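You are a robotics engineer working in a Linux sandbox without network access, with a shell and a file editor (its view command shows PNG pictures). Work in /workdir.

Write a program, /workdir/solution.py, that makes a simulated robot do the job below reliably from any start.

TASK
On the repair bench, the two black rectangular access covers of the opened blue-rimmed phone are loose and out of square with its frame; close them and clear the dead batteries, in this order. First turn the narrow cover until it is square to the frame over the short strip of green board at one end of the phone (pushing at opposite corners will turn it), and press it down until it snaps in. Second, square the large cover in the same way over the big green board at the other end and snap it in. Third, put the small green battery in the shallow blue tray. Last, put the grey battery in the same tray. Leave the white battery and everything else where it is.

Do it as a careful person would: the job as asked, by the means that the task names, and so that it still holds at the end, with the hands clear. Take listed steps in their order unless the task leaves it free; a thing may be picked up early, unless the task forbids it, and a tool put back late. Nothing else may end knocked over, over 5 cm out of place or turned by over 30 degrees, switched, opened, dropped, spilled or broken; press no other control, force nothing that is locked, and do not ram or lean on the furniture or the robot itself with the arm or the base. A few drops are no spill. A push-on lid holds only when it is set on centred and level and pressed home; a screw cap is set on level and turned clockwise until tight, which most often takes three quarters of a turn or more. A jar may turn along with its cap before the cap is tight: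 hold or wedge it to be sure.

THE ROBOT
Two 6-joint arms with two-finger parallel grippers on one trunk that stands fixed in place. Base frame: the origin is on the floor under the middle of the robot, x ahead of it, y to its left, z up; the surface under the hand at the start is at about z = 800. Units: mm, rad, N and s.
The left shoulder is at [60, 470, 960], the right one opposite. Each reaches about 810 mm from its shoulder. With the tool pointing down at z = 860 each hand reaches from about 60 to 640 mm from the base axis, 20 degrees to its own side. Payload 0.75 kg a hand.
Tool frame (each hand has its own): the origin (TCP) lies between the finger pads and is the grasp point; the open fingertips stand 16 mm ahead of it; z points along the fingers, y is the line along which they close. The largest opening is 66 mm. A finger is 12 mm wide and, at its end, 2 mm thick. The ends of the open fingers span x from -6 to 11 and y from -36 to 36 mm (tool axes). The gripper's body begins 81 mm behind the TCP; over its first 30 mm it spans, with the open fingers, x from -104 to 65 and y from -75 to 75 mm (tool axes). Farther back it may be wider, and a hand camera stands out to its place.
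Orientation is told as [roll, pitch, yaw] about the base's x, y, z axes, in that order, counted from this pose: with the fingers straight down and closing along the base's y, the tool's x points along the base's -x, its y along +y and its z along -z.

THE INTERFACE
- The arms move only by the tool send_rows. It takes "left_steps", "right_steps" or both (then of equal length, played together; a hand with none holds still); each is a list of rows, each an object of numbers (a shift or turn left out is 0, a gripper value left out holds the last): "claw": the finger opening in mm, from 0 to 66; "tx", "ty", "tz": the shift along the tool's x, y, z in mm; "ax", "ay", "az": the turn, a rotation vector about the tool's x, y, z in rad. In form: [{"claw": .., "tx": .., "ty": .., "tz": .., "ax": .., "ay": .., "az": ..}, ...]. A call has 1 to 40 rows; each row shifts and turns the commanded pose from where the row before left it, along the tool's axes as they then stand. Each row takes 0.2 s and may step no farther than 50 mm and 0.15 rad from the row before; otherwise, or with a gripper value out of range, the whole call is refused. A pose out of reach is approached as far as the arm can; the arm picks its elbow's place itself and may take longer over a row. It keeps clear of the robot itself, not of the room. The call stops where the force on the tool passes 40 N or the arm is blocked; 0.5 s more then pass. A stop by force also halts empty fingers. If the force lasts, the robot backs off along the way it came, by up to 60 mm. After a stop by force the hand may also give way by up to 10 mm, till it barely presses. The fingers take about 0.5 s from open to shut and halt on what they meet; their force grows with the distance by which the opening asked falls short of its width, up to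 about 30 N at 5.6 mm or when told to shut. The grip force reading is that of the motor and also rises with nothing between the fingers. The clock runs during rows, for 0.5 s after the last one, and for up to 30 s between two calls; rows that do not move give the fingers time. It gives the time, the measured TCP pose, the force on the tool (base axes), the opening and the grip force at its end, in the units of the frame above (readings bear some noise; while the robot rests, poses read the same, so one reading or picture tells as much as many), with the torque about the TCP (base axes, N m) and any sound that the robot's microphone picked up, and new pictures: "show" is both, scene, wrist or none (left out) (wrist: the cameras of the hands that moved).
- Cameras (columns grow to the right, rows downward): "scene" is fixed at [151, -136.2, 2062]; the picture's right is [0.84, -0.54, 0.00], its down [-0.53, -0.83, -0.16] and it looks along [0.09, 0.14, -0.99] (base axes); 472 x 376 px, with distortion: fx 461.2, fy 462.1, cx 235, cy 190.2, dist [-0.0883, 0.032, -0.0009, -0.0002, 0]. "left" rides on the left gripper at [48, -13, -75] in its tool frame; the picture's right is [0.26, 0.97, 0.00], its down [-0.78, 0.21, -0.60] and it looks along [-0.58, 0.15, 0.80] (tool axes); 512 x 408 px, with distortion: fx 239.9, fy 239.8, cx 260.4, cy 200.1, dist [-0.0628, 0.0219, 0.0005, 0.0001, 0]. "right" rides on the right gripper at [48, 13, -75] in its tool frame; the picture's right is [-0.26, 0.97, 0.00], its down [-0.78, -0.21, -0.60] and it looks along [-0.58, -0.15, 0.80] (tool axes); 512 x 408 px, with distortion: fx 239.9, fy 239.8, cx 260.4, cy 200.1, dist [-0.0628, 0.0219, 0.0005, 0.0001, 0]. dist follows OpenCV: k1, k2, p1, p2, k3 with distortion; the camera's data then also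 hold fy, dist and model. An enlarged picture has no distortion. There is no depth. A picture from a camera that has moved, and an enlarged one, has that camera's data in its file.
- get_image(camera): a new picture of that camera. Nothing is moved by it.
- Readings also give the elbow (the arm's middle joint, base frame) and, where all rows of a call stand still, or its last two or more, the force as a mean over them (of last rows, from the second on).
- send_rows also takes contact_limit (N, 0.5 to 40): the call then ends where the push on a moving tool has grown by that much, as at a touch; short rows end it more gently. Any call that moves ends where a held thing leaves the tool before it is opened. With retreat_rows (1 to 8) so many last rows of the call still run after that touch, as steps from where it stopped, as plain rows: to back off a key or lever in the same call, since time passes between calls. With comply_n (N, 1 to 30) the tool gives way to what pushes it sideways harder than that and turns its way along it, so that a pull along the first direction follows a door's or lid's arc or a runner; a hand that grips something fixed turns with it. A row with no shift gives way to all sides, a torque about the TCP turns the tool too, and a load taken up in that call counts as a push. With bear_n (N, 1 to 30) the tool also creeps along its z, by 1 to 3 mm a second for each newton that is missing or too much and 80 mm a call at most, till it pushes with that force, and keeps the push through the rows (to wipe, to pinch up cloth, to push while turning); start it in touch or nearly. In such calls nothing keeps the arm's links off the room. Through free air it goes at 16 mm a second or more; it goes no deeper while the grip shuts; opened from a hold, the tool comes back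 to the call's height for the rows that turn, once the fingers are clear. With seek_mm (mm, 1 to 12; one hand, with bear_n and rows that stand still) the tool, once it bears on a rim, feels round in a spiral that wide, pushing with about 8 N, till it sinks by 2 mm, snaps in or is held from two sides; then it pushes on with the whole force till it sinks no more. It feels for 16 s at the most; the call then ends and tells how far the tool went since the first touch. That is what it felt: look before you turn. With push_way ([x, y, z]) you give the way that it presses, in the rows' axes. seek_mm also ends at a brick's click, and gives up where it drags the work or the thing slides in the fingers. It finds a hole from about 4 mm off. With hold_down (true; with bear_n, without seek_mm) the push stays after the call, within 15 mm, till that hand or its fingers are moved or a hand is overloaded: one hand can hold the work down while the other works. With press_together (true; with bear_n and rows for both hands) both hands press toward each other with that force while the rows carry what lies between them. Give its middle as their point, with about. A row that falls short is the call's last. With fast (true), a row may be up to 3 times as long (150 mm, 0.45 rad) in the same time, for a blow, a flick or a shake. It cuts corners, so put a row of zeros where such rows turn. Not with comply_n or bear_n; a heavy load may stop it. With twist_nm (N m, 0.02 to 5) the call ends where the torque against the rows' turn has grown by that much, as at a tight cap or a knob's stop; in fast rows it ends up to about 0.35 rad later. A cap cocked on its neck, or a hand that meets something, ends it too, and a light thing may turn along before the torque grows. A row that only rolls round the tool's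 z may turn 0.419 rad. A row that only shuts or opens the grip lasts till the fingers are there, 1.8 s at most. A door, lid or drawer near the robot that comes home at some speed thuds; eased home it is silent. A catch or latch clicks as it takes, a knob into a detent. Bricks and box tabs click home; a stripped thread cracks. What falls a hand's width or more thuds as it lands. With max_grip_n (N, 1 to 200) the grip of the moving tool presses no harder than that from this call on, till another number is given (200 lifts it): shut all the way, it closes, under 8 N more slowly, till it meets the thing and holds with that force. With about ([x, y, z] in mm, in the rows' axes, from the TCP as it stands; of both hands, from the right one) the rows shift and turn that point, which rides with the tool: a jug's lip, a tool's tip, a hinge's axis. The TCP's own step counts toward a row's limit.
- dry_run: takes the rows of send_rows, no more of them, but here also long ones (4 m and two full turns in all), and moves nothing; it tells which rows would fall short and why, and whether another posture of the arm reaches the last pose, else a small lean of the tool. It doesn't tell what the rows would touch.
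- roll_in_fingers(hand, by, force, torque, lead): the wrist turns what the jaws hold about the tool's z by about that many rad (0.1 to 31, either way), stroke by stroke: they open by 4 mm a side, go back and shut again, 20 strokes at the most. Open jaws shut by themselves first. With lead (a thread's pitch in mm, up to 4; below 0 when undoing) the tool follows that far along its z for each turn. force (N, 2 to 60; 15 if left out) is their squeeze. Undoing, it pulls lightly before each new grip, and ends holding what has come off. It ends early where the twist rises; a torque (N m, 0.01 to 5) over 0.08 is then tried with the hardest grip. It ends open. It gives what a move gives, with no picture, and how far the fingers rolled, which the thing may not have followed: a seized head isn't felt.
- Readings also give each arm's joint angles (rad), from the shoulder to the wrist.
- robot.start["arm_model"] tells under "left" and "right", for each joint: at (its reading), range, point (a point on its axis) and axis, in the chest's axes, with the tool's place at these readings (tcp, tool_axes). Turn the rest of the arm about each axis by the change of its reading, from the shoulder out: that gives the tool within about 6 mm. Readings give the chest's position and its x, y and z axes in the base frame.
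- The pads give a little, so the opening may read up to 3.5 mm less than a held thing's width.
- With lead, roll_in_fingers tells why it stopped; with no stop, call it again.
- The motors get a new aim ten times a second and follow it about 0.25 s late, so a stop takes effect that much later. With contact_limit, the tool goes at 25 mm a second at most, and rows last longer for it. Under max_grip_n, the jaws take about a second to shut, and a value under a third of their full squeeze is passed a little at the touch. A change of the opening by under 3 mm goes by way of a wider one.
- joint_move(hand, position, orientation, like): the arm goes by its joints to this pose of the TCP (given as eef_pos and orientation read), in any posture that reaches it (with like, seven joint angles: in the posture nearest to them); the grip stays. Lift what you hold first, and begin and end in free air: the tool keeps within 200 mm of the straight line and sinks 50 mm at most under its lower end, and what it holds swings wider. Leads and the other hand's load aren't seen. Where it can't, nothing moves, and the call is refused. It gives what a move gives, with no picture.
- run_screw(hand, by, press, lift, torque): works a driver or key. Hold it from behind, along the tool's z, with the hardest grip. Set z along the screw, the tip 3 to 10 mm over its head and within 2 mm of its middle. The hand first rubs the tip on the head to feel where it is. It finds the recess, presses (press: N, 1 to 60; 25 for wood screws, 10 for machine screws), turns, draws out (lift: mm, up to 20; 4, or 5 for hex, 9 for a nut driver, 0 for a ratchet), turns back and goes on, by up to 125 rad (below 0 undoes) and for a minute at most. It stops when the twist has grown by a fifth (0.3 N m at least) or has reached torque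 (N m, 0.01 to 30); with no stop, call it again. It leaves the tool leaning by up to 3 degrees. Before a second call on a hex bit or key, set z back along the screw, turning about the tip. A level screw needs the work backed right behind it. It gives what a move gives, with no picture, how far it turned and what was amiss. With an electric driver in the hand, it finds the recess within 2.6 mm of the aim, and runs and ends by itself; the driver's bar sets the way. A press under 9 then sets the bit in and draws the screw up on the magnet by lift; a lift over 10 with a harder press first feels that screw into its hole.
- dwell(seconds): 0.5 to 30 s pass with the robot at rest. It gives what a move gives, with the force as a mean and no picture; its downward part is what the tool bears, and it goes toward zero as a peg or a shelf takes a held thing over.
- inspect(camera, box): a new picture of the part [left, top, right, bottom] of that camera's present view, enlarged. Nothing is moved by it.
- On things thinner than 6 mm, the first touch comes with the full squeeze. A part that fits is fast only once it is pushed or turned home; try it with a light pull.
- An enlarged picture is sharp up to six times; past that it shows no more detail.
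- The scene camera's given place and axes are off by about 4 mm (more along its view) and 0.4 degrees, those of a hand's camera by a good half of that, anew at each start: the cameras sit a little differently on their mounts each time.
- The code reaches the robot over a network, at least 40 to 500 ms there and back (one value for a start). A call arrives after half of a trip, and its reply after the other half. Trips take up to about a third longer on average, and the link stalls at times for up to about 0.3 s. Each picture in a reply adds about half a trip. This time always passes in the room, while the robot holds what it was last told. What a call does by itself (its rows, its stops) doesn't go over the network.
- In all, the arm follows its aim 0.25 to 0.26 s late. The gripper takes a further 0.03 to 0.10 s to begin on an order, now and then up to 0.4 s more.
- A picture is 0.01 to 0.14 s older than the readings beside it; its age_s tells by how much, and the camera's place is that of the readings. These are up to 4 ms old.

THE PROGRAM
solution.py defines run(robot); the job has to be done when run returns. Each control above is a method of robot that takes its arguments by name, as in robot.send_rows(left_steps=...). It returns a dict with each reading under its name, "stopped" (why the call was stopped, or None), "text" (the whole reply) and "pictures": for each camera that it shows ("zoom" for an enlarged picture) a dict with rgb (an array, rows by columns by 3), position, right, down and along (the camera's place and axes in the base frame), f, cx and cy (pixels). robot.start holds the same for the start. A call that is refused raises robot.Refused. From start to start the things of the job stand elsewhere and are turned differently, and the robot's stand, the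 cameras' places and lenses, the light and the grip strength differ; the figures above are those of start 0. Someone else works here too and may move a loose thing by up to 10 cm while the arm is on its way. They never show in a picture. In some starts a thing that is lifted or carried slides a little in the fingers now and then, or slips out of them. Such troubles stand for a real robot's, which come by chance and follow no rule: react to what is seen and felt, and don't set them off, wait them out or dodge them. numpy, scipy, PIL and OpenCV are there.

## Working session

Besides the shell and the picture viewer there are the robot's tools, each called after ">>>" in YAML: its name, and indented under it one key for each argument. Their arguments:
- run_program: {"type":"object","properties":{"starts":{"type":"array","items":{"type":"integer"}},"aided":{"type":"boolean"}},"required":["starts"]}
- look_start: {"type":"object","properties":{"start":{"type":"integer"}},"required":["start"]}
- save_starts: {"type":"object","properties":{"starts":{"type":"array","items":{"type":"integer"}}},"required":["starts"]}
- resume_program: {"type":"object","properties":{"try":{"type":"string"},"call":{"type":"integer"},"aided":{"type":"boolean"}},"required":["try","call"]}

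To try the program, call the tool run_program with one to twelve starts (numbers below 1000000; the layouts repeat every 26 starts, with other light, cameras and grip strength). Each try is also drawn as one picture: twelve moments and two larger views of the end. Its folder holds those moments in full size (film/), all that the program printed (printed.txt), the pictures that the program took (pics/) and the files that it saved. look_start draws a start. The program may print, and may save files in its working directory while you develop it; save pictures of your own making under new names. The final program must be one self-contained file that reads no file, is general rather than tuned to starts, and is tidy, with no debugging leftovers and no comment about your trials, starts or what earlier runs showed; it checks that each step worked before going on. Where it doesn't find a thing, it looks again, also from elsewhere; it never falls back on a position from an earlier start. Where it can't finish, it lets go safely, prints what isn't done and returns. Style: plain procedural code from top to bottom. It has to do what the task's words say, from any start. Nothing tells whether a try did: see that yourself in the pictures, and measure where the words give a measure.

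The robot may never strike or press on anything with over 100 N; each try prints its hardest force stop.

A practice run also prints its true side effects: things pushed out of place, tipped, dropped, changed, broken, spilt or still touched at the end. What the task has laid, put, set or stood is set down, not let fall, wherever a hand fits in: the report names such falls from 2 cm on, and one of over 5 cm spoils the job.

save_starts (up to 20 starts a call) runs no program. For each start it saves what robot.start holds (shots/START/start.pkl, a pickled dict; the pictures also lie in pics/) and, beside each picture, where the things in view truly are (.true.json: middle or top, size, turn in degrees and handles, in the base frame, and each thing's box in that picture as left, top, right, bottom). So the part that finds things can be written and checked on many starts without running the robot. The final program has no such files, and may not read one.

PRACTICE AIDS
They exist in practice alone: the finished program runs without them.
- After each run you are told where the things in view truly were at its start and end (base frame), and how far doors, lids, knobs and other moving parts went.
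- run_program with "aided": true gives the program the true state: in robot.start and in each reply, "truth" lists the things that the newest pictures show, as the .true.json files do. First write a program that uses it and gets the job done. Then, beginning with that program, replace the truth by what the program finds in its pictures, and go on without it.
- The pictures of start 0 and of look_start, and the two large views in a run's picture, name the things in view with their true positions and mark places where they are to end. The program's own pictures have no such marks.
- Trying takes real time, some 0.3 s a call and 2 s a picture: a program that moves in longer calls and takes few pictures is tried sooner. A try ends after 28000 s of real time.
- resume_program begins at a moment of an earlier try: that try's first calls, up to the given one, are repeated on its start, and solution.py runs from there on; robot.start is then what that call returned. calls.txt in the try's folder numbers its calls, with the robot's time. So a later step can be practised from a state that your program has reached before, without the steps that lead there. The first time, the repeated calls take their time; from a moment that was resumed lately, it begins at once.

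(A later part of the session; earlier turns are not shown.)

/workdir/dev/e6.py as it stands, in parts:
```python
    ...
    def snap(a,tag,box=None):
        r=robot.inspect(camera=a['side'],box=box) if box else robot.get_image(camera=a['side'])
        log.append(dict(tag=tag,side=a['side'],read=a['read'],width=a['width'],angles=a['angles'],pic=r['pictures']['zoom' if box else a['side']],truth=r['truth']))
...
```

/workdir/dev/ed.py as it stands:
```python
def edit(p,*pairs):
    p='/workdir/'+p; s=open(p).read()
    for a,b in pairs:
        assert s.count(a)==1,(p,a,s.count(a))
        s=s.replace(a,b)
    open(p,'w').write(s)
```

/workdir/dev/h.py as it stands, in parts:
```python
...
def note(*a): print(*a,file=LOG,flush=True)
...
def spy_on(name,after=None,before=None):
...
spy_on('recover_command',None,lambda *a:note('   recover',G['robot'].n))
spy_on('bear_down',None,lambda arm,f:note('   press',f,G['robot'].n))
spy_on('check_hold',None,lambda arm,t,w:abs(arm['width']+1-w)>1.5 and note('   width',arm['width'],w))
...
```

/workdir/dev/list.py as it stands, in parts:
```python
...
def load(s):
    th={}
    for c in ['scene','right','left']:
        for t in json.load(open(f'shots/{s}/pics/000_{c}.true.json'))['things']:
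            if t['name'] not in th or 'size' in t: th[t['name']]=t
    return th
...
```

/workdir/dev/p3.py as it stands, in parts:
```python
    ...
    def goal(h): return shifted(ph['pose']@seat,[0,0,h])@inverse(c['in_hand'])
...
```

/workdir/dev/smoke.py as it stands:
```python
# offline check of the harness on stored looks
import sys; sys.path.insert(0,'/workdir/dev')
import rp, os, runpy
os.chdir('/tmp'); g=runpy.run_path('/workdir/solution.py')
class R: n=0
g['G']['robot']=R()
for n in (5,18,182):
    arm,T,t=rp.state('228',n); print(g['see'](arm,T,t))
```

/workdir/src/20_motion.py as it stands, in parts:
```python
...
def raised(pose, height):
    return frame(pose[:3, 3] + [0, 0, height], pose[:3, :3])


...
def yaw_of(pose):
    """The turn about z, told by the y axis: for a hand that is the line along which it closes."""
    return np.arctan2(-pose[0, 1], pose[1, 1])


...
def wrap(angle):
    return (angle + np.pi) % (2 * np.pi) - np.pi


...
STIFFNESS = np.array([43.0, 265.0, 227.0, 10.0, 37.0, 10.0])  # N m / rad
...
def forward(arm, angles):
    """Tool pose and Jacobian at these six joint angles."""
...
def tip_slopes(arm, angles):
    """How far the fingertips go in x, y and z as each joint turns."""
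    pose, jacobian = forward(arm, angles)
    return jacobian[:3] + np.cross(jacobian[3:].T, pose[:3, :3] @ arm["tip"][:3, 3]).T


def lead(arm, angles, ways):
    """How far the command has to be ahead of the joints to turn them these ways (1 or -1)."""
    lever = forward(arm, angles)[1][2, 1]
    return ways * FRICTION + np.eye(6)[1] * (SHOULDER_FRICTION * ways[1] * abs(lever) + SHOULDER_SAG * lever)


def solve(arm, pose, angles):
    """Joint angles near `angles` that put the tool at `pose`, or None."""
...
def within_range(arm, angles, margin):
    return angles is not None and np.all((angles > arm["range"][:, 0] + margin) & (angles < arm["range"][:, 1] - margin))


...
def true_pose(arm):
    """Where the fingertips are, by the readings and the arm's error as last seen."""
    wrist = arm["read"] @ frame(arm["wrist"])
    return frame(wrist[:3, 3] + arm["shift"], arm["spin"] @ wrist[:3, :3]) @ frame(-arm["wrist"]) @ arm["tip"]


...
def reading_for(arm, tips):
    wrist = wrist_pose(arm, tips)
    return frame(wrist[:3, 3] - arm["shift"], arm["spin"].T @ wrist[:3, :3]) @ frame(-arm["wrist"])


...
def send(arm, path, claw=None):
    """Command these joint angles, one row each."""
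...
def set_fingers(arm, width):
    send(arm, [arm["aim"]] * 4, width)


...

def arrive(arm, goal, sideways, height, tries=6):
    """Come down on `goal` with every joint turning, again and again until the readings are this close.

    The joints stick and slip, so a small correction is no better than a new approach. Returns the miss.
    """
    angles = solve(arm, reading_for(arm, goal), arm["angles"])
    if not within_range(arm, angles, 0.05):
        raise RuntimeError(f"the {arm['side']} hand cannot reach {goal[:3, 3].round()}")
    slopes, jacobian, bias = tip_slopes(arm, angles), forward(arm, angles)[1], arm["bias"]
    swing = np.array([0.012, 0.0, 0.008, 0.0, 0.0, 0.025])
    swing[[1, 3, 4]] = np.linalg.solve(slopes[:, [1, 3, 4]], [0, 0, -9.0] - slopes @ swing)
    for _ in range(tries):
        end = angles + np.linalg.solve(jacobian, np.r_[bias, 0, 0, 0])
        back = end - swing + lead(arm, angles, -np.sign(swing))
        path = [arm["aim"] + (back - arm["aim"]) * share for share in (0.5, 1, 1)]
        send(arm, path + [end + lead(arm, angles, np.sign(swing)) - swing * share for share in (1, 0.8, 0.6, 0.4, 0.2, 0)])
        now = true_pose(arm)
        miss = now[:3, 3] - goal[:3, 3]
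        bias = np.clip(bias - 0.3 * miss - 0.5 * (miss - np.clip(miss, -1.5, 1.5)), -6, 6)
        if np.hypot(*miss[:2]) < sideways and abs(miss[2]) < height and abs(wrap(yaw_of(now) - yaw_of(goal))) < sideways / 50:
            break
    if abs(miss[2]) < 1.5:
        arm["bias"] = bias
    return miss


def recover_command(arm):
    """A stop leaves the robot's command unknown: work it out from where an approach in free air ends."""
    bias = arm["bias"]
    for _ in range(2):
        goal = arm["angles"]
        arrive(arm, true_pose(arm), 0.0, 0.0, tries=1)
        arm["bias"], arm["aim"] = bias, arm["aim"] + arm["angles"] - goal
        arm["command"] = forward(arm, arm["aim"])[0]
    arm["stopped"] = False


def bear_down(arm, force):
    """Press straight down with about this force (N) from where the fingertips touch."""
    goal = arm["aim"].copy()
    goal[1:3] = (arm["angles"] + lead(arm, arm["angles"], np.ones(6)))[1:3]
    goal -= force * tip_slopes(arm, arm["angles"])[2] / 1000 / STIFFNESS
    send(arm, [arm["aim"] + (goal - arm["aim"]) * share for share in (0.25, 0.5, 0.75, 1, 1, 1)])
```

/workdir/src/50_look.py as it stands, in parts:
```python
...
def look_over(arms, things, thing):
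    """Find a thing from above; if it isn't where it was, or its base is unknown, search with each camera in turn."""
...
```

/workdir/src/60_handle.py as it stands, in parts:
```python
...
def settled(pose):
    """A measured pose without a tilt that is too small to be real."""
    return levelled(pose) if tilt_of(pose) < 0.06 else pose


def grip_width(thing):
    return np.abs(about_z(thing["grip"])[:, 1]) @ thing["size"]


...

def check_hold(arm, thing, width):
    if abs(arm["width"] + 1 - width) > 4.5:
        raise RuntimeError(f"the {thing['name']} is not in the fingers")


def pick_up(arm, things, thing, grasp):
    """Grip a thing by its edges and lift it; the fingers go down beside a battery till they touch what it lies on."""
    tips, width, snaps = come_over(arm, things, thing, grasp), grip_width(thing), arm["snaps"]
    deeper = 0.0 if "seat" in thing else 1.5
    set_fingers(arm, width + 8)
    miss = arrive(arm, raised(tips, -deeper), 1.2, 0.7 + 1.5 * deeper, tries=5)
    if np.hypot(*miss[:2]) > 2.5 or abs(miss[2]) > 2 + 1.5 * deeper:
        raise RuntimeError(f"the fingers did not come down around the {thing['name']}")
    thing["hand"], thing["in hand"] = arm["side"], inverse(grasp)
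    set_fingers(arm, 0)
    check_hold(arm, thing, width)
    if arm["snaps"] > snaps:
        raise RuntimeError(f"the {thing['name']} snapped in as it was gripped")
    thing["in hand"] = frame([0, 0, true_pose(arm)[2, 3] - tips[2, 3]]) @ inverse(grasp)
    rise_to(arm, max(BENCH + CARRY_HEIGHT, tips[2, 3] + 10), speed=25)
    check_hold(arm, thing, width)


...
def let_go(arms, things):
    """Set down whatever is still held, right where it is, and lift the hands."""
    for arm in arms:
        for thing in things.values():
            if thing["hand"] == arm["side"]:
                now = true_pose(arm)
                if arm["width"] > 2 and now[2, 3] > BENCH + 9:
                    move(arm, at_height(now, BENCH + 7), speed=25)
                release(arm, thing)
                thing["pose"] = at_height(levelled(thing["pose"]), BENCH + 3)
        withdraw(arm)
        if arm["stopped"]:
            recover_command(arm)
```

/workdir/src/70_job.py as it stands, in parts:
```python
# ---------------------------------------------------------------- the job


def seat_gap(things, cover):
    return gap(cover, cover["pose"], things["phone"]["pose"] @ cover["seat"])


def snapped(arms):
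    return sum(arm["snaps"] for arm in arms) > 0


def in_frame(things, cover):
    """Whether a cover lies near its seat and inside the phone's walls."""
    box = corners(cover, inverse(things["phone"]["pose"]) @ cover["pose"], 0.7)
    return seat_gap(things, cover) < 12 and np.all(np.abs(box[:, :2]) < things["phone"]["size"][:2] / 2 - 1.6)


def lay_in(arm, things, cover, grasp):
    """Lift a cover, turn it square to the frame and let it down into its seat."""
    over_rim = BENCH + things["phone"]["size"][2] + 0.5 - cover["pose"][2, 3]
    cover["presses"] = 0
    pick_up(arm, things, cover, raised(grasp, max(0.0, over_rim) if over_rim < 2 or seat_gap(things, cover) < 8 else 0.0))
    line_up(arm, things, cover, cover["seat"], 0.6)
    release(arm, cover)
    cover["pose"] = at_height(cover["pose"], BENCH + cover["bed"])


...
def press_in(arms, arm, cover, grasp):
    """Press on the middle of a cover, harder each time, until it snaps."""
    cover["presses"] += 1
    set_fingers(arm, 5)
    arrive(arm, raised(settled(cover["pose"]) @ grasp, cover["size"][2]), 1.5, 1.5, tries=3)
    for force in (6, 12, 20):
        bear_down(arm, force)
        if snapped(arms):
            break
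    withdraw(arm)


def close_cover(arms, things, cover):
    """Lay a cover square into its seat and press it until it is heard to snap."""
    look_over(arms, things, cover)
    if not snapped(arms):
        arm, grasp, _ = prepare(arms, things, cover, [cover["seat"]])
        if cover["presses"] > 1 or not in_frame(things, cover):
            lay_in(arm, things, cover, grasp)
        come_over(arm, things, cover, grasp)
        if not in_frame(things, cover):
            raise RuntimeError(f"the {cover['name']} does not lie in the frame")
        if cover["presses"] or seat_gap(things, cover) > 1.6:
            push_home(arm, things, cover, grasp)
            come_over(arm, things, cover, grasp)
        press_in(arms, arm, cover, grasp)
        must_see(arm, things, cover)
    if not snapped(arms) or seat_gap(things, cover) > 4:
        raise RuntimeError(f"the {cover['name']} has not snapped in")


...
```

```bash
cd /workdir; rm -rf src_old5; cp -r src src_old5; python3 - <<'E'
import sys; sys.path.insert(0,'dev')
from ed import edit
s=open('src/20_motion.py').read()
a=s.index('def arrive('); b=s.index('def recover_command(')
s=s[:a]+'''def descent(arm, goal, bias):
    """Joint commands that draw back from `goal` and then come down on it with every joint turning."""
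    angles = solve(arm, reading_for(arm, goal), arm["angles"])
    if not within_range(arm, angles, 0.05):
        raise RuntimeError(f"the {arm['side']} hand cannot reach {goal[:3, 3].round()}")
    slopes, swing = tip_slopes(arm, angles), np.array([0.012, 0.0, 0.008, 0.0, 0.0, 0.025])
    swing[[1, 3, 4]] = np.linalg.solve(slopes[:, [1, 3, 4]], [0, 0, -9.0] - slopes @ swing)
    end = angles + np.linalg.solve(forward(arm, angles)[1], np.r_[bias, 0, 0, 0])
    back = end - swing + lead(arm, angles, -np.sign(swing))
    down = [end + lead(arm, angles, np.sign(swing)) - swing * share for share in (1, 0.8, 0.6, 0.4, 0.2, 0)]
    return [(arm["aim"] + back) / 2, back, back] + down


def arrive(arm, goal, sideways, height, tries=6):
    """Come down on `goal`, again and again until the readings are this close. Returns the miss.

    The joints stick and slip, so a small correction is no better than a new approach.
    """
    bias = arm["bias"]
    for _ in range(tries):
        send(arm, descent(arm, goal, bias))
        now = true_pose(arm)
        miss = now[:3, 3] - goal[:3, 3]
        bias = np.clip(bias - 0.3 * miss - 0.5 * (miss - np.clip(miss, -1.5, 1.5)), -6, 6)
        if np.hypot(*miss[:2]) < sideways and abs(miss[2]) < height and abs(wrap(yaw_of(now) - yaw_of(goal))) < sideways / 50:
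            break
    if abs(miss[2]) < 1.5:
        arm["bias"] = bias
    return miss


'''+s[b:]
a=s.index('def bear_down(')
s=s[:a]+'''def press(arm, goal, force):
    """Press down at `goal` with about this force (N) and lift off, in one call: sounds between calls aren't reported."""
    path = descent(arm, goal, arm["bias"])
    push = -force * tip_slopes(arm, path[-1])[2] / 1000 / STIFFNESS
    shares = [0.25, 0.5, 0.75] + [1] * 8 + [0.5, 0]
    send(arm, path + [path[-1] + push * share for share in shares] + [(path[-1] + path[1]) / 2, path[1]])

'''
open('src/20_motion.py','w').write(s)
edit('src/70_job.py',
('''    cover["presses"] += 1
    set_fingers(arm, 5)
    arrive(arm, raised(settled(cover["pose"]) @ grasp, cover["size"][2]), 1.5, 1.5, tries=3)
    for force in (6, 12, 20):
        bear_down(arm, force)
        if snapped(arms):
''','''    set_fingers(arm, 5)
    for force in PRESSES:
        cover["hard presses"] += force == PRESSES[-1]
        press(arm, raised(settled(cover["pose"]) @ grasp, cover["size"][2]), force)
        if snapped(arms):
'''),
('''# ---------------------------------------------------------------- the job

''','''# ---------------------------------------------------------------- the job

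PRESSES = (6, 12, 20)  # forces on a cover (N)

'''),
('''def in_frame(''','''def closed(arms, things, cover):
    """Whether a cover was heard to snap into its seat or, as a snap can go unheard, lies exactly there after two hard presses."""
    if snapped(arms):
        return seat_gap(things, cover) < 4
    return cover["hard presses"] > 1 and seat_gap(things, cover) < 1.2


def in_frame('''),
('''    cover["presses"] = 0
''','''    cover["hard presses"] = 0
'''),
('''    """Lay a cover square into its seat and press it until it is heard to snap."""
    look_over(arms, things, cover)
    if not snapped(arms):
''','''    """Lay a cover square into its seat and press it until it snaps."""
    look_over(arms, things, cover)
    if not snapped(arms) and not closed(arms, things, cover):
'''),
('if cover["presses"] > 1 or not in_frame','if cover["hard presses"] > 1 or not in_frame'),
('if cover["presses"] or seat_gap','if cover["hard presses"] or seat_gap'),
('    if not snapped(arms) or seat_gap(things, cover) > 4:\n','    if not closed(arms, things, cover):\n'))
s=open('src/70_job.py').read().replace('"hard presses"','"presses"'); open('src/70_job.py','w').write(s)
edit('src/60_handle.py',('    set_fingers(arm, 0)\n    check_hold','    set_fingers(arm, width - 10)\n    check_hold'))
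edit('dev/h.py',("spy_on('bear_down',None,lambda arm,f:note('   press',f,G['robot'].n))","spy_on('press',None,lambda arm,g,f:note('   press',f,G['robot'].n))"))
E
grep -n '"presses"' src/*.py; sed -n 1,75p src/70_job.py; dev/mk dev/none.py && python3 dev/smoke.py
```

```text
src/70_job.py:18:    return cover["presses"] > 1 and seat_gap(things, cover) < 1.2
src/70_job.py:30:    cover["presses"] = 0
src/70_job.py:53:        cover["presses"] += force == PRESSES[-1]
src/70_job.py:65:        if cover["presses"] > 1 or not in_frame(things, cover):
src/70_job.py:70:        if cover["presses"] or seat_gap(things, cover) > 1.6:
# ---------------------------------------------------------------- the job

PRESSES = (6, 12, 20)  # forces on a cover (N)


def seat_gap(things, cover):
    return gap(cover, cover["pose"], things["phone"]["pose"] @ cover["seat"])


def snapped(arms):
    return sum(arm["snaps"] for arm in arms) > 0


def closed(arms, things, cover):
    """Whether a cover was heard to snap into its seat or, as a snap can go unheard, lies exactly there after two hard presses."""
    if snapped(arms):
        return seat_gap(things, cover) < 4
    return cover["presses"] > 1 and seat_gap(things, cover) < 1.2


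def in_frame(things, cover):
    """Whether a cover lies near its seat and inside the phone's walls."""
    box = corners(cover, inverse(things["phone"]["pose"]) @ cover["pose"], 0.7)
    return seat_gap(things, cover) < 12 and np.all(np.abs(box[:, :2]) < things["phone"]["size"][:2] / 2 - 1.6)


def lay_in(arm, things, cover, grasp):
    """Lift a cover, turn it square to the frame and let it down into its seat."""
    over_rim = BENCH + things["phone"]["size"][2] + 0.5 - cover["pose"][2, 3]
    cover["presses"] = 0
    pick_up(arm, things, cover, raised(grasp, max(0.0, over_rim) if over_rim < 2 or seat_gap(things, cover) < 8 else 0.0))
    line_up(arm, things, cover, cover["seat"], 0.6)
    release(arm, cover)
    cover["pose"] = at_height(cover["pose"], BENCH + cover["bed"])


def push_home(arm, things, cover, grasp):
    """Set the shut fingers down behind a cover and open them: that pushes it square against the frame's end."""
    seat, way = things["phone"]["pose"] @ cover["seat"], np.sign(cover["seat"][1, 3])
    behind = np.min(way * corners(cover, inverse(seat) @ cover["pose"])[:, 1]) - 7
    tips = seat @ frame([0, way * behind, 1.1]) @ grasp
    move(arm, raised(tips, 12), claw=0)
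    arrive(arm, tips, 1.5, 0.7)
    reach = -cover["size"][1] / 2 - way * (inverse(seat) @ true_pose(arm))[1, 3]
    set_fingers(arm, 2 * (reach - 2.7))
    withdraw(arm)


def press_in(arms, arm, cover, grasp):
    """Press on the middle of a cover, harder each time, until it snaps."""
    set_fingers(arm, 5)
    for force in PRESSES:
        cover["presses"] += force == PRESSES[-1]
        press(arm, raised(settled(cover["pose"]) @ grasp, cover["size"][2]), force)
        if snapped(arms):
            break
    withdraw(arm)


def close_cover(arms, things, cover):
    """Lay a cover square into its seat and press it until it snaps."""
    look_over(arms, things, cover)
    if not snapped(arms) and not closed(arms, things, cover):
        arm, grasp, _ = prepare(arms, things, cover, [cover["seat"]])
        if cover["presses"] > 1 or not in_frame(things, cover):
            lay_in(arm, things, cover, grasp)
        come_over(arm, things, cover, grasp)
        if not in_frame(things, cover):
            raise RuntimeError(f"the {cover['name']} does not lie in the frame")
        if cover["presses"] or seat_gap(things, cover) > 1.6:
            push_home(arm, things, cover, grasp)
            come_over(arm, things, cover, grasp)
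        press_in(arms, arm, cover, grasp)
        must_see(arm, things, cover)
    if not closed(arms, things, cover):
True
True
True
```

```bash
cd /workdir; python3 - <<'E'
import sys; sys.path.insert(0,'dev')
from ed import edit
edit('src/60_handle.py',
('''def check_hold(arm, thing, width):
    if abs(arm["width"] + 1 - width) > 4.5:
''','''def check_hold(arm, thing, width):
    if abs(arm["width"] + 1 - width) > 4.5:
'''),
('if arm["width"] > 2 and now[2, 3] > BENCH + 9:','if arm["width"] > grip_width(thing) - 8 and now[2, 3] > BENCH + 9:'))
E
dev/mk dev/none.py && python3 dev/smoke.py
```

```text
True
True
True
```

>>> run_program:
  starts: [391,392,394,400,401,402]

```text
start 391: the program ran to its end; ended at 382 s after 164 calls; force stops 0; side effects: none; picture: runs/038_start391/film.png
truly, at the start (base frame, mm): blue opened phone middle [460.0, -101.0, 804.0], turned 18.0 degrees; old green battery middle [345.0, 51.0, 802.0], turned -1.0 degrees; shallow blue tray middle [513.0, 109.0, 806.0], turned -94.0 degrees; worn grey battery middle [356.0, 205.0, 802.0], turned -135.0 degrees; board cover middle [458.0, -44.0, 809.0], turned 84.0 degrees; speaker cover middle [476.0, -147.0, 806.0], turned -16.0 degrees; long tweezers middle [689.0, -153.0, 807.0], turned -88.0 degrees; brass precision screwdriver middle [685.0, -129.0, 809.0], turned -94.0 degrees; board brush middle [670.0, 305.0, 807.0], turned -90.0 degrees; new white battery middle [650.0, -270.0, 806.0], turned -90.0 degrees; blue back cover middle [695.0, 50.0, 805.0], turned -93.0 degrees; work board middle [715.0, -100.0, 802.0], turned -90.0 degrees; full glue tube middle [698.0, -205.0, 812.0], turned -90.0 degrees
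truly, at the end (base frame, mm): blue opened phone middle [459.0, -102.0, 804.0], turned 19.0 degrees; old green battery middle [473.0, 113.0, 806.0], turned -5.0 degrees; shallow blue tray middle [513.0, 109.0, 806.0], turned -94.0 degrees; worn grey battery middle [535.0, 108.0, 806.0], turned -94.0 degrees; red probe lead middle [548.0, 559.0, 802.0]; black probe lead middle [576.0, 560.0, 802.0]; speaker cover middle [480.0, -164.0, 805.0], turned 19.0 degrees; new white battery middle [650.0, -270.0, 806.0], turned -90.0 degrees; silver phone middle [690.0, -455.0, 804.0], turned -87.0 degrees; board brush middle [670.0, 305.0, 807.0], turned -90.0 degrees; replacement display middle [690.0, -365.0, 801.0], turned -90.0 degrees; board cover middle [443.0, -57.0, 805.0], turned 19.0 degrees
truly, parts that move: tool drawer slides from 0 (shut) to 340 (open) mm: 0 at the start, 0 to 0 on the way, 0 at the end
Setback: the right hand stopped in row 7 (right hand): the held thing left the tool.
Setback: the left hand stopped in row 10 (left hand): the held thing left the tool.
All done.

start 392: the program ran to its end; ended at 197 s after 105 calls; force stops 0; side effects: none; picture: runs/038_start392/film.png
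truly, at the start (base frame, mm): blue opened phone middle [435.0, -120.0, 804.0], turned -133.0 degrees; old green battery middle [326.0, 135.0, 802.0], turned -164.0 degrees; shallow blue tray middle [463.0, 123.0, 806.0], turned -82.0 degrees; worn grey battery middle [368.0, 240.0, 802.0], turned -92.0 degrees; speaker cover middle [399.0, -87.0, 806.0], turned -168.0 degrees; board cover middle [464.0, -169.0, 809.0], turned -67.0 degrees; board brush middle [620.0, 305.0, 807.0], turned -90.0 degrees; red probe lead middle [498.0, 559.0, 802.0]; long tweezers middle [639.0, -153.0, 807.0], turned -88.0 degrees; black probe lead middle [526.0, 560.0, 802.0]; blue back cover middle [645.0, 50.0, 805.0], turned -93.0 degrees; brass precision screwdriver middle [635.0, -129.0, 809.0], turned -94.0 degrees; work board middle [665.0, -100.0, 802.0], turned -90.0 degrees; new white battery middle [600.0, -270.0, 806.0], turned -90.0 degrees; full glue tube middle [648.0, -205.0, 812.0], turned -90.0 degrees; iron cord middle [707.0, 203.0, 807.0]
truly, at the end (base frame, mm): blue opened phone middle [433.0, -121.0, 804.0], turned -132.0 degrees; old green battery middle [425.0, 116.0, 806.0], turned -172.0 degrees; shallow blue tray middle [464.0, 117.0, 806.0], turned -82.0 degrees; worn grey battery middle [486.0, 122.0, 806.0], turned -83.0 degrees; red probe lead middle [498.0, 559.0, 802.0]; black probe lead middle [526.0, 560.0, 802.0]; board cover middle [468.0, -153.0, 805.0], turned -132.0 degrees; new white battery middle [600.0, -270.0, 806.0], turned -90.0 degrees; silver phone middle [640.0, -455.0, 804.0], turned -87.0 degrees; board brush middle [620.0, 305.0, 807.0], turned -90.0 degrees; replacement display middle [640.0, -365.0, 801.0], turned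 -90.0 degrees; blue cleaning cloth middle [644.0, -568.0, 801.0]; speaker cover middle [385.0, -76.0, 805.0], turned -132.0 degrees; full glue tube middle [648.0, -205.0, 812.0], turned -90.0 degrees; multimeter dial middle [702.0, 600.0, 835.0], turned to 0.0 degrees (shut 0.0, open 60.0)
truly, parts that move: multimeter dial turns from 0 (shut) to 60 (open) degrees: 0 at the start, 0 to 0 on the way, 0 at the end
All done.

start 394: the program ran to its end; ended at 427 s after 206 calls; force stops 0; side effects: none; picture: runs/038_start394/film.png
truly, at the start (base frame, mm): blue opened phone middle [431.0, -85.0, 804.0], turned 26.0 degrees; old green battery middle [295.0, 14.0, 802.0], turned -110.0 degrees; shallow blue tray middle [478.0, 106.0, 806.0], turned 2.0 degrees; worn grey battery middle [284.0, 209.0, 802.0], turned 39.0 degrees; board cover middle [421.0, -29.0, 809.0], turned 92.0 degrees; speaker cover middle [453.0, -128.0, 806.0], turned -8.0 degrees; long tweezers middle [639.0, -103.0, 807.0], turned -88.0 degrees; new white battery middle [600.0, -220.0, 806.0], turned -90.0 degrees; brass precision screwdriver middle [635.0, -79.0, 809.0], turned -94.0 degrees; full glue tube middle [648.0, -155.0, 812.0], turned -90.0 degrees; work board middle [665.0, -50.0, 802.0], turned -90.0 degrees; blue back cover middle [645.0, 100.0, 805.0], turned -93.0 degrees; board brush middle [620.0, 355.0, 807.0], turned -90.0 degrees; replacement display middle [640.0, -315.0, 801.0], turned -90.0 degrees; orange opening pick middle [749.0, -107.0, 804.0], turned -70.0 degrees; iron cord middle [707.0, 253.0, 807.0]
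truly, at the end (base frame, mm): blue opened phone middle [429.0, -83.0, 804.0], turned 27.0 degrees; old green battery middle [475.0, 144.0, 806.0], turned -89.0 degrees; shallow blue tray middle [478.0, 106.0, 806.0], turned 1.0 degrees; worn grey battery middle [479.0, 81.0, 806.0], turned -179.0 degrees; red probe lead middle [498.0, 609.0, 802.0]; black probe lead middle [526.0, 610.0, 802.0]; board brush middle [620.0, 355.0, 807.0], turned -90.0 degrees; silver phone middle [640.0, -405.0, 804.0], turned -87.0 degrees; speaker cover middle [459.0, -142.0, 805.0], turned 27.0 degrees; blue cleaning cloth middle [644.0, -518.0, 801.0]; replacement display middle [640.0, -315.0, 801.0], turned -90.0 degrees; new white battery middle [600.0, -220.0, 806.0], turned -90.0 degrees
Setback: the right hand stopped in row 9 (right hand): the held thing left the tool.
Setback: the right hand stopped in row 8 (right hand): the held thing left the tool.
Setback: the left hand stopped in row 7 (left hand): the held thing left the tool.
Setback: the left hand stopped in row 6 (left hand): the held thing left the tool.
All done.

start 400: the program ran to its end; ended at 312 s after 141 calls; force stops 0; side effects: none; picture: runs/038_start400/film.png
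truly, at the start (base frame, mm): blue opened phone middle [321.0, -113.0, 804.0], turned 95.0 degrees; old green battery middle [262.0, 20.0, 802.0], turned 167.0 degrees; shallow blue tray middle [404.0, 52.0, 806.0], turned 171.0 degrees; worn grey battery middle [306.0, 199.0, 802.0], turned -75.0 degrees; speaker cover middle [370.0, -108.0, 806.0], turned 61.0 degrees; board cover middle [265.0, -102.0, 809.0], turned 161.0 degrees; board brush middle [570.0, 255.0, 807.0], turned -90.0 degrees; long tweezers middle [589.0, -203.0, 807.0], turned -88.0 degrees; blue back cover middle [595.0, 0.0, 805.0], turned -93.0 degrees; brass precision screwdriver middle [585.0, -179.0, 809.0], turned -94.0 degrees; work board middle [615.0, -150.0, 802.0], turned -90.0 degrees; full glue tube middle [598.0, -255.0, 812.0], turned -90.0 degrees; iron cord middle [657.0, 153.0, 807.0]; red probe lead middle [448.0, 509.0, 802.0]; new white battery middle [550.0, -320.0, 806.0], turned -90.0 degrees; black probe lead middle [476.0, 510.0, 802.0]
truly, at the end (base frame, mm): blue opened phone middle [320.0, -115.0, 804.0], turned 96.0 degrees; old green battery middle [408.0, 89.0, 806.0], turned -99.0 degrees; shallow blue tray middle [404.0, 49.0, 806.0], turned 171.0 degrees; worn grey battery middle [399.0, 29.0, 806.0], turned -99.0 degrees; red probe lead middle [448.0, 509.0, 802.0]; black probe lead middle [476.0, 510.0, 802.0]; new white battery middle [550.0, -320.0, 806.0], turned -90.0 degrees; replacement display middle [590.0, -415.0, 801.0], turned -90.0 degrees; silver phone middle [590.0, -505.0, 804.0], turned -87.0 degrees; tool drawer middle [387.0, 411.0, 669.0], slid to 0.0 (shut 0.0, open 340.0); board brush middle [570.0, 255.0, 807.0], turned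 -90.0 degrees; full glue tube middle [598.0, -255.0, 812.0], turned -90.0 degrees; board cover middle [272.0, -120.0, 805.0], turned 96.0 degrees; multimeter dial middle [652.0, 550.0, 835.0], turned to 0.0 degrees (shut 0.0, open 60.0); speaker cover middle [385.0, -108.0, 805.0], turned 96.0 degrees; long tweezers middle [589.0, -203.0, 807.0], turned -88.0 degrees
truly, parts that move: tool drawer slides from 0 (shut) to 340 (open) mm: 0 at the start, 0 to 0 on the way, 0 at the end; multimeter dial turns from 0 (shut) to 60 (open) degrees: 0 at the start, 0 to 0 on the way, 0 at the end
Setback: the right hand stopped in row 5 (right hand): the held thing left the tool.
Setback: the fingers did not come down around the grey battery.
All done.

start 401: the program ran to its end; ended at 415 s after 193 calls; force stops 0; side effects: none; picture: runs/038_start401/film.png
truly, at the start (base frame, mm): blue opened phone middle [484.0, -81.0, 804.0], turned -168.0 degrees; old green battery middle [339.0, 51.0, 802.0], turned -100.0 degrees; shallow blue tray middle [525.0, 98.0, 806.0], turned 176.0 degrees; worn grey battery middle [392.0, 188.0, 802.0], turned -27.0 degrees; board cover middle [479.0, -137.0, 809.0], turned -102.0 degrees; speaker cover middle [473.0, -33.0, 806.0], turned 157.0 degrees; new white battery middle [650.0, -220.0, 806.0], turned -90.0 degrees; long tweezers middle [689.0, -103.0, 807.0], turned -88.0 degrees; brass precision screwdriver middle [685.0, -79.0, 809.0], turned -94.0 degrees; full glue tube middle [698.0, -155.0, 812.0], turned -90.0 degrees; work board middle [715.0, -50.0, 802.0], turned -90.0 degrees
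truly, at the end (base frame, mm): blue opened phone middle [483.0, -81.0, 804.0], turned -168.0 degrees; old green battery middle [528.0, 137.0, 806.0], turned -94.0 degrees; shallow blue tray middle [528.0, 97.0, 806.0], turned 176.0 degrees; worn grey battery middle [525.0, 77.0, 806.0], turned -94.0 degrees; red probe lead middle [548.0, 609.0, 802.0]; black probe lead middle [576.0, 610.0, 802.0]; board cover middle [493.0, -127.0, 805.0], turned -168.0 degrees; board brush middle [670.0, 355.0, 807.0], turned -90.0 degrees; silver phone middle [690.0, -405.0, 804.0], turned -87.0 degrees; replacement display middle [690.0, -315.0, 801.0], turned -90.0 degrees; blue cleaning cloth middle [694.0, -518.0, 801.0]; new white battery middle [650.0, -220.0, 806.0], turned -90.0 degrees
truly, parts that move: tool drawer slides from 0 (shut) to 340 (open) mm: 0 at the start, 0 to 0 on the way, 0 at the end
Setback: the right hand stopped in row 9 (right hand): the held thing left the tool.
Setback: the left hand stopped in row 13 (left hand): the held thing left the tool.
Setback: the green battery is not in the fingers.
All done.

start 402: the program ran to its end; ended at 225 s after 112 calls; force stops 0; side effects: none; picture: runs/038_start402/film.png
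truly, at the start (base frame, mm): blue opened phone middle [451.0, -182.0, 804.0], turned -29.0 degrees; old green battery middle [365.0, 16.0, 802.0], turned 121.0 degrees; shallow blue tray middle [499.0, 17.0, 806.0], turned 1.0 degrees; worn grey battery middle [388.0, 193.0, 802.0], turned 69.0 degrees; speaker cover middle [428.0, -225.0, 806.0], turned -63.0 degrees; board cover middle [492.0, -142.0, 809.0], turned 37.0 degrees; long tweezers middle [689.0, -203.0, 807.0], turned -88.0 degrees; brass precision screwdriver middle [685.0, -179.0, 809.0], turned -94.0 degrees; new white battery middle [650.0, -320.0, 806.0], turned -90.0 degrees; blue back cover middle [695.0, 0.0, 805.0], turned -93.0 degrees; board brush middle [670.0, 255.0, 807.0], turned -90.0 degrees
truly, at the end (base frame, mm): blue opened phone middle [450.0, -183.0, 804.0], turned -29.0 degrees; old green battery middle [499.0, 55.0, 806.0], turned 90.0 degrees; shallow blue tray middle [502.0, 17.0, 806.0], turned 0.0 degrees; worn grey battery middle [501.0, -7.0, 806.0], turned -180.0 degrees; speaker cover middle [418.0, -241.0, 805.0], turned -29.0 degrees; red probe lead middle [548.0, 509.0, 802.0]; black probe lead middle [576.0, 510.0, 802.0]; board cover middle [473.0, -142.0, 805.0], turned -29.0 degrees; new white battery middle [650.0, -320.0, 806.0], turned -90.0 degrees; replacement display middle [690.0, -415.0, 801.0], turned -90.0 degrees; silver phone middle [690.0, -505.0, 804.0], turned -87.0 degrees; board brush middle [670.0, 255.0, 807.0], turned -90.0 degrees
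truly, parts that move: tool drawer slides from 0 (shut) to 340 (open) mm: 0 at the start, 0 to 0 on the way, 0 at the end
All done.
```

```bash
cd /workdir; dev/sum 391 392 394 400 401 402 | grep -v '^survey'; grep -c HEARD runs/038*/log.txt; grep -h -B1 HEARD runs/038*/log.txt | cut -c1-100
```

```text
--- 391
!! SETBACK 78 the right hand row 7 (right hand): the held thing left the tool
 move off 80 [0.3 1.1 9.3] z836
 move off 81 [0 0.9 9.5] z860
!! SETBACK 113 the left hand row 10 (left hand): the held thing left the tool
 move off 115 [2.4 -2 19.7] z832
moves [0.1 0.1 1.6] [1 1.1 3.3]
END calls 164 t 381.4 cpu 51
3 4 1 3 2 6 6 6 1 1 5 1 1 2 1 1 1 
--- 392
moves [-0.2 0.3 0.3] [0.7 0.9 1.3]
END calls 105 t 196.9 cpu 36
1 3 1 2 3 2 1 1 
--- 394
 move off 1 [-5.9 4.1 -1.1] z1020
!! SETBACK 67 the right hand row 9 (right hand): the held thing left the tool
 move off 69 [0.2 0.1 10.9] z831
 move off 70 [-0.4 1.6 9.7] z860
!! SETBACK 101 the right hand row 8 (right hand): the held thing left the tool
 move off 103 [1 0.4 8.9] z832
 move off 104 [1.3 -0.1 9.1] z860
 move off 109 [0.3 3.1 6.7] z849
 push home 112
 move off 136 [-2.2 5.5 -6 ] z845
!! SETBACK 172 the left hand row 7 (left hand): the held thing left the tool
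!! SETBACK 198 the left hand row 6 (left hand): the held thing left the tool
 move off 200 [2.2 -2.4 12.8] z834
 move off 201 [0.8 -0.5 13.4] z860
moves [-0.3 1 2.1] [1.4 1.5 3.4]
END calls 206 t 427.1 cpu 55
3 1 5 6 6 1 1 5 2 6 1 1 5 3 6 2 1 1 2 1 1 
--- 400
!! SETBACK 21 the right hand row 5 (right hand): the held thing left the tool
 move off 23 [0.7 1.3 6.2] z838
 move off 24 [0.9 0.6 6.3] z860
 move off 76 [-4.1 0.7 -6.1] z860
 move off 85 [-3.3 -0.7 -5.4] z822
 move off 94 [-1.6 1.1 -5.8] z823
 move off 95 [-0.7 -1.1 -5.4] z860
 move off 99 [-2.3 -0.4 -5.1] z860
!! SETBACK 110 the fingers did not come down around the grey battery
 move off 115 [-4 0.2 -6.2] z860
 move off 129 [-2.7 -0.1 -6.5] z823
 move off 138 [-0.9 -0.1 -6.4] z823
 move off 139 [-0.9 -0.1 -6.4] z860
moves [-0.7 -0.2 -1.5] [1.4 1.4 3.1]
END calls 141 t 312.2 cpu 53
2 1 1 1 2 3 3 1 2 5 4 4 
--- 401
!! SETBACK 74 the right hand row 9 (right hand): the held thing left the tool
 move off 76 [2 1 11] z830
 move off 77 [0.9 0.3 11 ] z860
!! SETBACK 106 the left hand row 13 (left hand): the held thing left the tool
 move off 108 [2.2 -1.7 18.8] z832
slide green battery [-24.83 2.9 0 ]
 move off 117 [2.2 -0.5 9.2] z809
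slide green battery [-24.85 2.73 0 ]
 move off 127 [1.4 -0.5 5.2] z801
 move off 128 [2.9 -1 5.3] z801
 width 50.5 60.0
!! SETBACK 143 the green battery is not in the fingers
moves [-0.3 0.5 0.8] [1 0.7 3.4]
END calls 193 t 415.1 cpu 62
3 1 2 5 2 1 6 6 1 1 2 1 1 1 1 2 1 1 
--- 402
 move off 57 [0.7 2.9 5.8] z849
 move off 87 [3.1 -2.2 6.5] z824
moves [0.1 0.4 1.4] [1.2 1 1.5]
END calls 112 t 224.9 cpu 40
3 2 5 4 2 2 1 1 
runs/038_start391/log.txt:2
runs/038_start392/log.txt:2
runs/038_start394/log.txt:2
runs/038_start400/log.txt:2
runs/038_start401/log.txt:2
runs/038_start402/log.txt:2
   press 6 30
   HEARD 31 snap
--
   press 6 90
   HEARD 91 snap
--
   press 6 27
   HEARD 28 snap
--
   press 6 54
   HEARD 55 snap
--
   press 6 27
   HEARD 28 snap
--
   press 6 126
   HEARD 127 snap
--
   press 6 33
   HEARD 34 snap
--
   press 6 68
   HEARD 69 snap
--
   press 6 30
   HEARD 31 snap
--
   press 6 86
   HEARD 87 snap
--
   press 6 28
   HEARD 29 snap
--
   press 6 61
   HEARD 62 snap
```

```bash
cd /workdir; dev/lg 401 60 195; python3 - <<'E'
import pickle,glob
for d in sorted(glob.glob('runs/038*')):
    R=pickle.load(open(d+'/rec.pkl','rb'))
    print(d,[(i,r[s+'_grip_width'],r[s+'_grip_force']) for i,(n,k,r) in enumerate(R,1) for s in('left','right') if n=='send_rows' and s+'_steps' in k and (r['stopped'] or (r[s+'_grip_force']>5 and 'claw' in k[s+'_steps'][0]))])
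E
```

```text
 63 r H z810.4 phone 1.00/0.39/0.25 large 0.94/1/0.00 rel [-0.2 -1 7.1 -0.1 -0.1 0 ] base [487.3 -81.9 -169.8]
 arrive x6 b [0.1 0 -0.3] [-0 0.5 -1 ] z809.9
 70 r H z808.9 phone 1.00/0.40/0.25 large 0.93/1/0.00 rel [0.1 -0.7 5.6 0.3 -0.3 -0.1] base [487.5 -81.9 -169.8]
!! SETBACK 74 the right hand row 9 (right hand): the held thing left the tool
 move off 76 [2 1 11] z830
 move off 77 [0.9 0.3 11 ] z860
 recover 77
 arrive x1 b [0.1 0 -0.3] [1.6 -0.8 8.7] z871.0
 arrive x1 b [0.3 -0.3 -0.4] [-0.6 1 0.2] z879.7
== large cover 79 t 176.8
 81 r z858.6 phone 1.00/0.50/0.07 large 0.96/1/0.00 rel [0.3 0 0 0.1] base [480.7 -82 -169.8]
plan right [0 0 0] [47.2 0 ] [546 546]
 83 r z850.9 phone 1.00/0.60/0.12 large 0.97/1/0.00 rel [0.2 0 0 0 ] base [486.9 -82.1 -169.8]
 85 r z819.2 phone 1.00/0.60/0.25 large 0.85/1/0.00 rel [0.3 -0.1 0 -0.1] base [487.2 -81.9 -169.8]
 press 6 86
 HEARD 87 snap
 90 r z862.5 phone 1.00/0.70/0.04 large 0.94/1/0.00 rel [-0.3 0 0 0 ] base [486.7 -81.9 -169.8]
== green battery 90 t 205.8
 93 l z861.7 green 1.00/1/0.04 [340.7 48.9 800 0 0 -102.6]
plan left [0 6.9 180 ] [38.5 -90 ] [493 560]
 95 l z860.9 tray 0.97/0.80/0.04 [525.4 96.4 800 0 0 -5.8]
 97 l z846.0 green 0.99/1/0.06 [339.1 48.9 800 0 0 -102.8]
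 99 l z816.8 green 1.00/1/0.02 [338 48.7 800 0 0 -103 ]
 arrive x2 b [0 0 0] [0.2 -0.3 2.8] z799.9
!! SETBACK 106 the left hand row 13 (left hand): the held thing left the tool
 move off 108 [2.2 -1.7 18.8] z832
 recover 109
 arrive x1 b [0 0 0] [0.6 -1.6 19.1] z862.2
 arrive x1 b [-0.2 0.1 -0.2] [0.6 -0.4 0.8] z881.3
== green battery 111 t 254.4
 113 l z858.7 tray 0.96/0.70/0.07 green 0.66/1/0.09 rel [-69.2 0.9 6.1 7.8 -1.2 -91.7] base [526.9 96 -5.9]
plan left [0 13.8 180 ] [38.5 -90 ] [515 555]
slide green battery [-24.83 2.9 0 ]
 115 l z859.1 tray 0.96/0.61/0.08 green 0.91/1/0.04 rel [-69.7 1.2 9 15.9 1.4 -90.5] base [527.7 95.4 -6 ]
 move off 117 [2.2 -0.5 9.2] z809
 121 l z858.7 tray 1.00/0.63/0.02 green 0.99/1/0.05 [439.3 103.5 800 0 0 -96 ]
 123 l z858.8 green 0.92/1/0.03 [439.7 103.4 800 0 0 -95.9]
plan left [0 13.8 180 ] [38.5 -90 ] [499 558]
slide green battery [-24.85 2.73 0 ]
 125 l z859.0 green 0.91/1/0.03 [439.7 103.3 800 0 0 -96 ]
 move off 127 [1.4 -0.5 5.2] z801
 move off 128 [2.9 -1 5.3] z801
 131 l z857.9 green 1.00/1/0.04 [418.5 104.9 800 0 0 -96.1]
 133 l z859.3 green 1.00/1/0.05 [418.8 104.5 800 0 0 -96.1]
plan left [0 13.8 180 ] [38.5 -90 ] [483 558]
 135 l z858.7 tray 0.99/0.80/0.03 [526.4 96.5 800 0 0 -5.8]
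 137 l z846.4 green 1.00/1/0.03 [415.6 103.4 800 0 0 -96.7]
 139 l z815.4 green 0.98/1/0.04 [414.5 102.8 800 0 0 -96.9]
 arrive x1 b [0 0 0] [0.4 0 2 ] z800.8
 width 50.5 60.0
!! SETBACK 143 the green battery is not in the fingers
== green battery 146 t 324.5
 148 l z857.7 green 1.00/1/0.04 [419.6 104.6 800 0 0 -97.8]
plan left [0 13.8 180 ] [38.5 -90 ] [485 555]
 150 l z859.8 tray 1.00/0.80/0.04 [526.6 96.4 800 0 0 -5.7]
 152 l z846.2 green 1.00/1/0.02 [416 104 800 0 0 -98.3]
 154 l z817.6 green 0.97/1/0.06 [415.2 103.6 800 0 0 -98.5]
 arrive x1 b [0 0 0] [0.3 0 1.9] z800.8
 161 l H z823.8 tray 0.87/0.27/0.07 green 0.92/0.84/0.03 rel [2.4 39.8 20.9 -0.5 -0.1 -89.8] base [522.5 96.2 -6.2]
 arrive x2 b [0.6 -0.5 0.4] [-1 0.2 -0.6] z812.2
 164 l H z812.1 tray 0.93/0.38/0.08 green 0.94/0.86/0.04 rel [-0.8 38.6 9.2 -0.4 0.5 -89.9] base [522.1 95.8 -6.1]
 169 l z859.7 tray 0.96/0.53/0.04 green 0.95/1/0.06 rel [-2.4 39.2 3.7 0 0 -89.9] base [524.8 96.9 -5.9]
== grey battery 169 t 367.9
 171 l z856.7 grey 1.00/1/0.06 [393.4 187.5 800 0 0 -29.2]
plan left [0 20.6 -90 ] [-22 -90] [465 548]
 173 l z860.2 tray 1.00/0.79/0.03 [528.6 96.3 800 0 0 -5.8]
 175 l z846.0 grey 1.00/1/0.06 [397.1 185.5 800 0 0 -29.2]
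 177 l z818.1 grey 1.00/1/0.06 [396.7 185.1 800 0 0 -29.3]
 arrive x1 b [0.6 -0.5 0.4] [0.5 -0.7 1.9] z801.6
 185 l H z821.8 tray 1.00/0.53/0.05 grey 0.95/0.89/0.05 rel [-3.4 -17.2 18.3 -0.7 0.1 -89.7] base [530.1 92.8 -6.3]
 arrive x1 b [0.8 -0.5 0.4] [-0.6 0 -0.2] z812.8
 187 l H z812.6 tray 1.00/0.49/0.04 grey 0.97/0.89/0.05 rel [-1 -21.7 9.2 -0.3 0.2 -89.4] base [530 92.6 -6.3]
 192 l z858.9 tray 0.90/0.77/0.06 grey 0.97/1/0.06 rel [-1.5 -20.9 3.7 0 0 -89.3] base [530.1 93.9 -6 ]
moves [-0.3 0.5 0.8] [1 0.7 3.4]
END calls 193 t 415.1 cpu 62
runs/038_start391 [(14, 19.7, 28.2), (43, 56.6, 29.6), (78, 47.8, 0.1), (110, 58.9, 29.3), (113, 50.3, 0.1), (130, 58.5, 29.6), (151, 59.9, 30.2)]
runs/038_start392 [(12, 19.9, 20.6), (40, 56.7, 21.3), (72, 59.0, 21.6), (94, 60.2, 21.4)]
runs/038_start394 [(14, 19.4, 27.7), (44, 56.6, 28.9), (67, 46.8, 0.0), (85, 56.5, 30.0), (101, 47.6, 0.0), (113, 0.0, 25.4), (144, 59.1, 28.3), (171, 60.1, 30.8), (172, 50.8, 0.0), (189, 59.7, 31.1), (198, 50.3, 0.0)]
runs/038_start400 [(13, 19.7, 20.4), (21, 11.2, 0.1), (46, 56.5, 22.1), (84, 59.0, 22.0), (126, 60.0, 20.9)]
runs/038_start401 [(14, 19.4, 27.9), (47, 56.8, 29.9), (74, 47.7, 0.0), (103, 58.9, 28.1), (106, 50.1, 0.0), (142, 59.0, 28.0), (157, 59.0, 30.5), (180, 59.9, 31.0)]
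runs/038_start402 [(14, 19.6, 27.9), (45, 56.9, 29.4), (78, 59.0, 29.3), (100, 59.9, 30.2)]
```

```bash
cd /workdir; dev/lg 400 70 141; python3 - <<'E'
import pickle
R=pickle.load(open('runs/038_start400/rec.pkl','rb'))
for i in (1,2,3,4): 
    n,k,r=R[i-1]; print(i,n,list(k),r.get('left_eef_pos'),r.get('left_orientation'),r.get('right_eef_pos'),r.get('right_orientation'))
E
```

```text
 72 r z860.5 phone 1.00/0.60/0.08 large 0.89/1/0.00 rel [-0.3 0 0 -0.1] base [321 -114.1 97.9]
== green battery 72 t 161.1
 75 l z859.8 green 0.99/1/0.06 [266.3 29.5 800 0 0 172.3]
plan left [0 0 0] [38.5 -90 ] [502 534]
 move off 76 [-4.1 0.7 -6.1] z860
 77 l z853.7 tray 0.99/0.68/0.05 [406.6 59 800 0 0 -5.2]
 79 l z841.1 green 0.97/1/0.07 [263.3 34.9 800 0 0 172.6]
 81 l z810.7 green 0.98/1/0.06 [264.4 34.5 800 0 0 173 ]
 arrive x1 b [0 0 0] [0.8 0.1 2.8] z799.0
 move off 85 [-3.3 -0.7 -5.4] z822
 88 l H z817.5 tray 0.99/0.67/0.06 green 0.90/0.85/0.03 rel [-1.3 38.9 15.7 -0.8 0.2 -90.7] base [405.4 58.2 -4.4]
 arrive x2 b [0 0 0] [-0.5 -0.5 -1.6] z811.2
 91 l H z809.5 tray 0.99/0.65/0.06 green 0.92/0.85/0.04 rel [-0.6 37.3 7.7 -0.7 0 -89.9] base [405.8 58.5 -4.3]
 move off 94 [-1.6 1.1 -5.8] z823
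 move off 95 [-0.7 -1.1 -5.4] z860
 96 l z854.8 tray 1.00/0.79/0.07 green 0.99/1/0.05 rel [-2 37.2 3.7 0 0 -89.9] base [404.1 58.6 -4.8]
== grey battery 96 t 207.5
 98 l z855.9 grey 1.00/1/0.06 [303.4 202.7 800 0 0 -68.9]
plan left [0 6.9 -90 ] [-22 -90] [370 549]
 move off 99 [-2.3 -0.4 -5.1] z860
 100 l z854.8 tray 0.99/0.67/0.05 [406.7 59.6 800 0 0 -5.1]
 102 l z841.6 (any grey 0.66/0.94/0.07) grey 0.68/0.94/0.08 [304.9 212.3 800 0 0 -68.6]
 104 l z814.1 (any grey 0.68/1/0.06) grey 0.76/1/0.07 [303.7 211.6 800 0 0 -68 ]
 arrive x5 b [0 0 0] [1.4 -0.8 6.7] z799.9
!! SETBACK 110 the fingers did not come down around the grey battery
== grey battery 112 t 245.5
 114 l z856.8 grey 0.98/1/0.04 [305.1 204.4 800 0 0 -68.4]
plan left [0 6.9 -90 ] [-22 -90] [369 549]
 move off 115 [-4 0.2 -6.2] z860
 116 l z853.7 tray 0.99/0.66/0.06 [406.6 59.4 800 0 0 -5.1]
 118 l z842.6 (any grey 0.74/0.93/0.08) grey 0.75/0.93/0.08 [307 213.7 800 0 0 -68.3]
 120 l z813.7 (any grey 0.66/1/0.07) grey 0.66/1/0.07 [307.8 213.7 800 0 0 -67.8]
 arrive x4 b [1.1 1.3 -1.1] [-0.3 -0.7 0.8] z799.9
 move off 129 [-2.7 -0.1 -6.5] z823
 130 l H z816.9 tray 0.97/0.48/0.05 grey 0.65/0.89/0.05 rel [-0.3 -29.1 16.1 -3 -0.5 -89.9] base [403.6 66.1 -4.7]
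 arrive x4 b [1.6 0.5 5.6] [-0.2 0.8 -0.2] z810.5
 135 l H z810.3 tray 0.97/0.48/0.04 grey 0.66/0.89/0.03 rel [-1 -22.3 9.5 -0.9 0.3 -90.3] base [404.3 67.2 -4.3]
 move off 138 [-0.9 -0.1 -6.4] z823
 move off 139 [-0.9 -0.1 -6.4] z860
 140 l z854.1 tray 0.99/0.65/0.09 grey 0.93/1/0.08 rel [-2.2 -19.9 3.7 0 0 -90 ] base [404.1 62.5 -4.7]
moves [-0.7 -0.2 -1.5] [1.4 1.4 3.1]
END calls 141 t 312.2 cpu 53
1 send_rows ['right_steps'] [388.5, 240.5, 1037.0] [0.007, 0.012, 0.0] [345.5, -418.3, 1032.9] [0.007, 0.0, 0.009]
2 send_rows ['left_steps'] [341.2, 418.0, 1038.8] [-0.005, -0.002, -0.004] [344.9, -419.5, 1032.4] [0.007, 0.002, 0.007]
3 inspect ['camera', 'box'] None None None None
4 send_rows ['right_steps'] [338.9, 419.7, 1037.8] [-0.005, 0.0, -0.002] [320.3, -98.2, 872.6] [-0.002, 0.003, 1.668]
```

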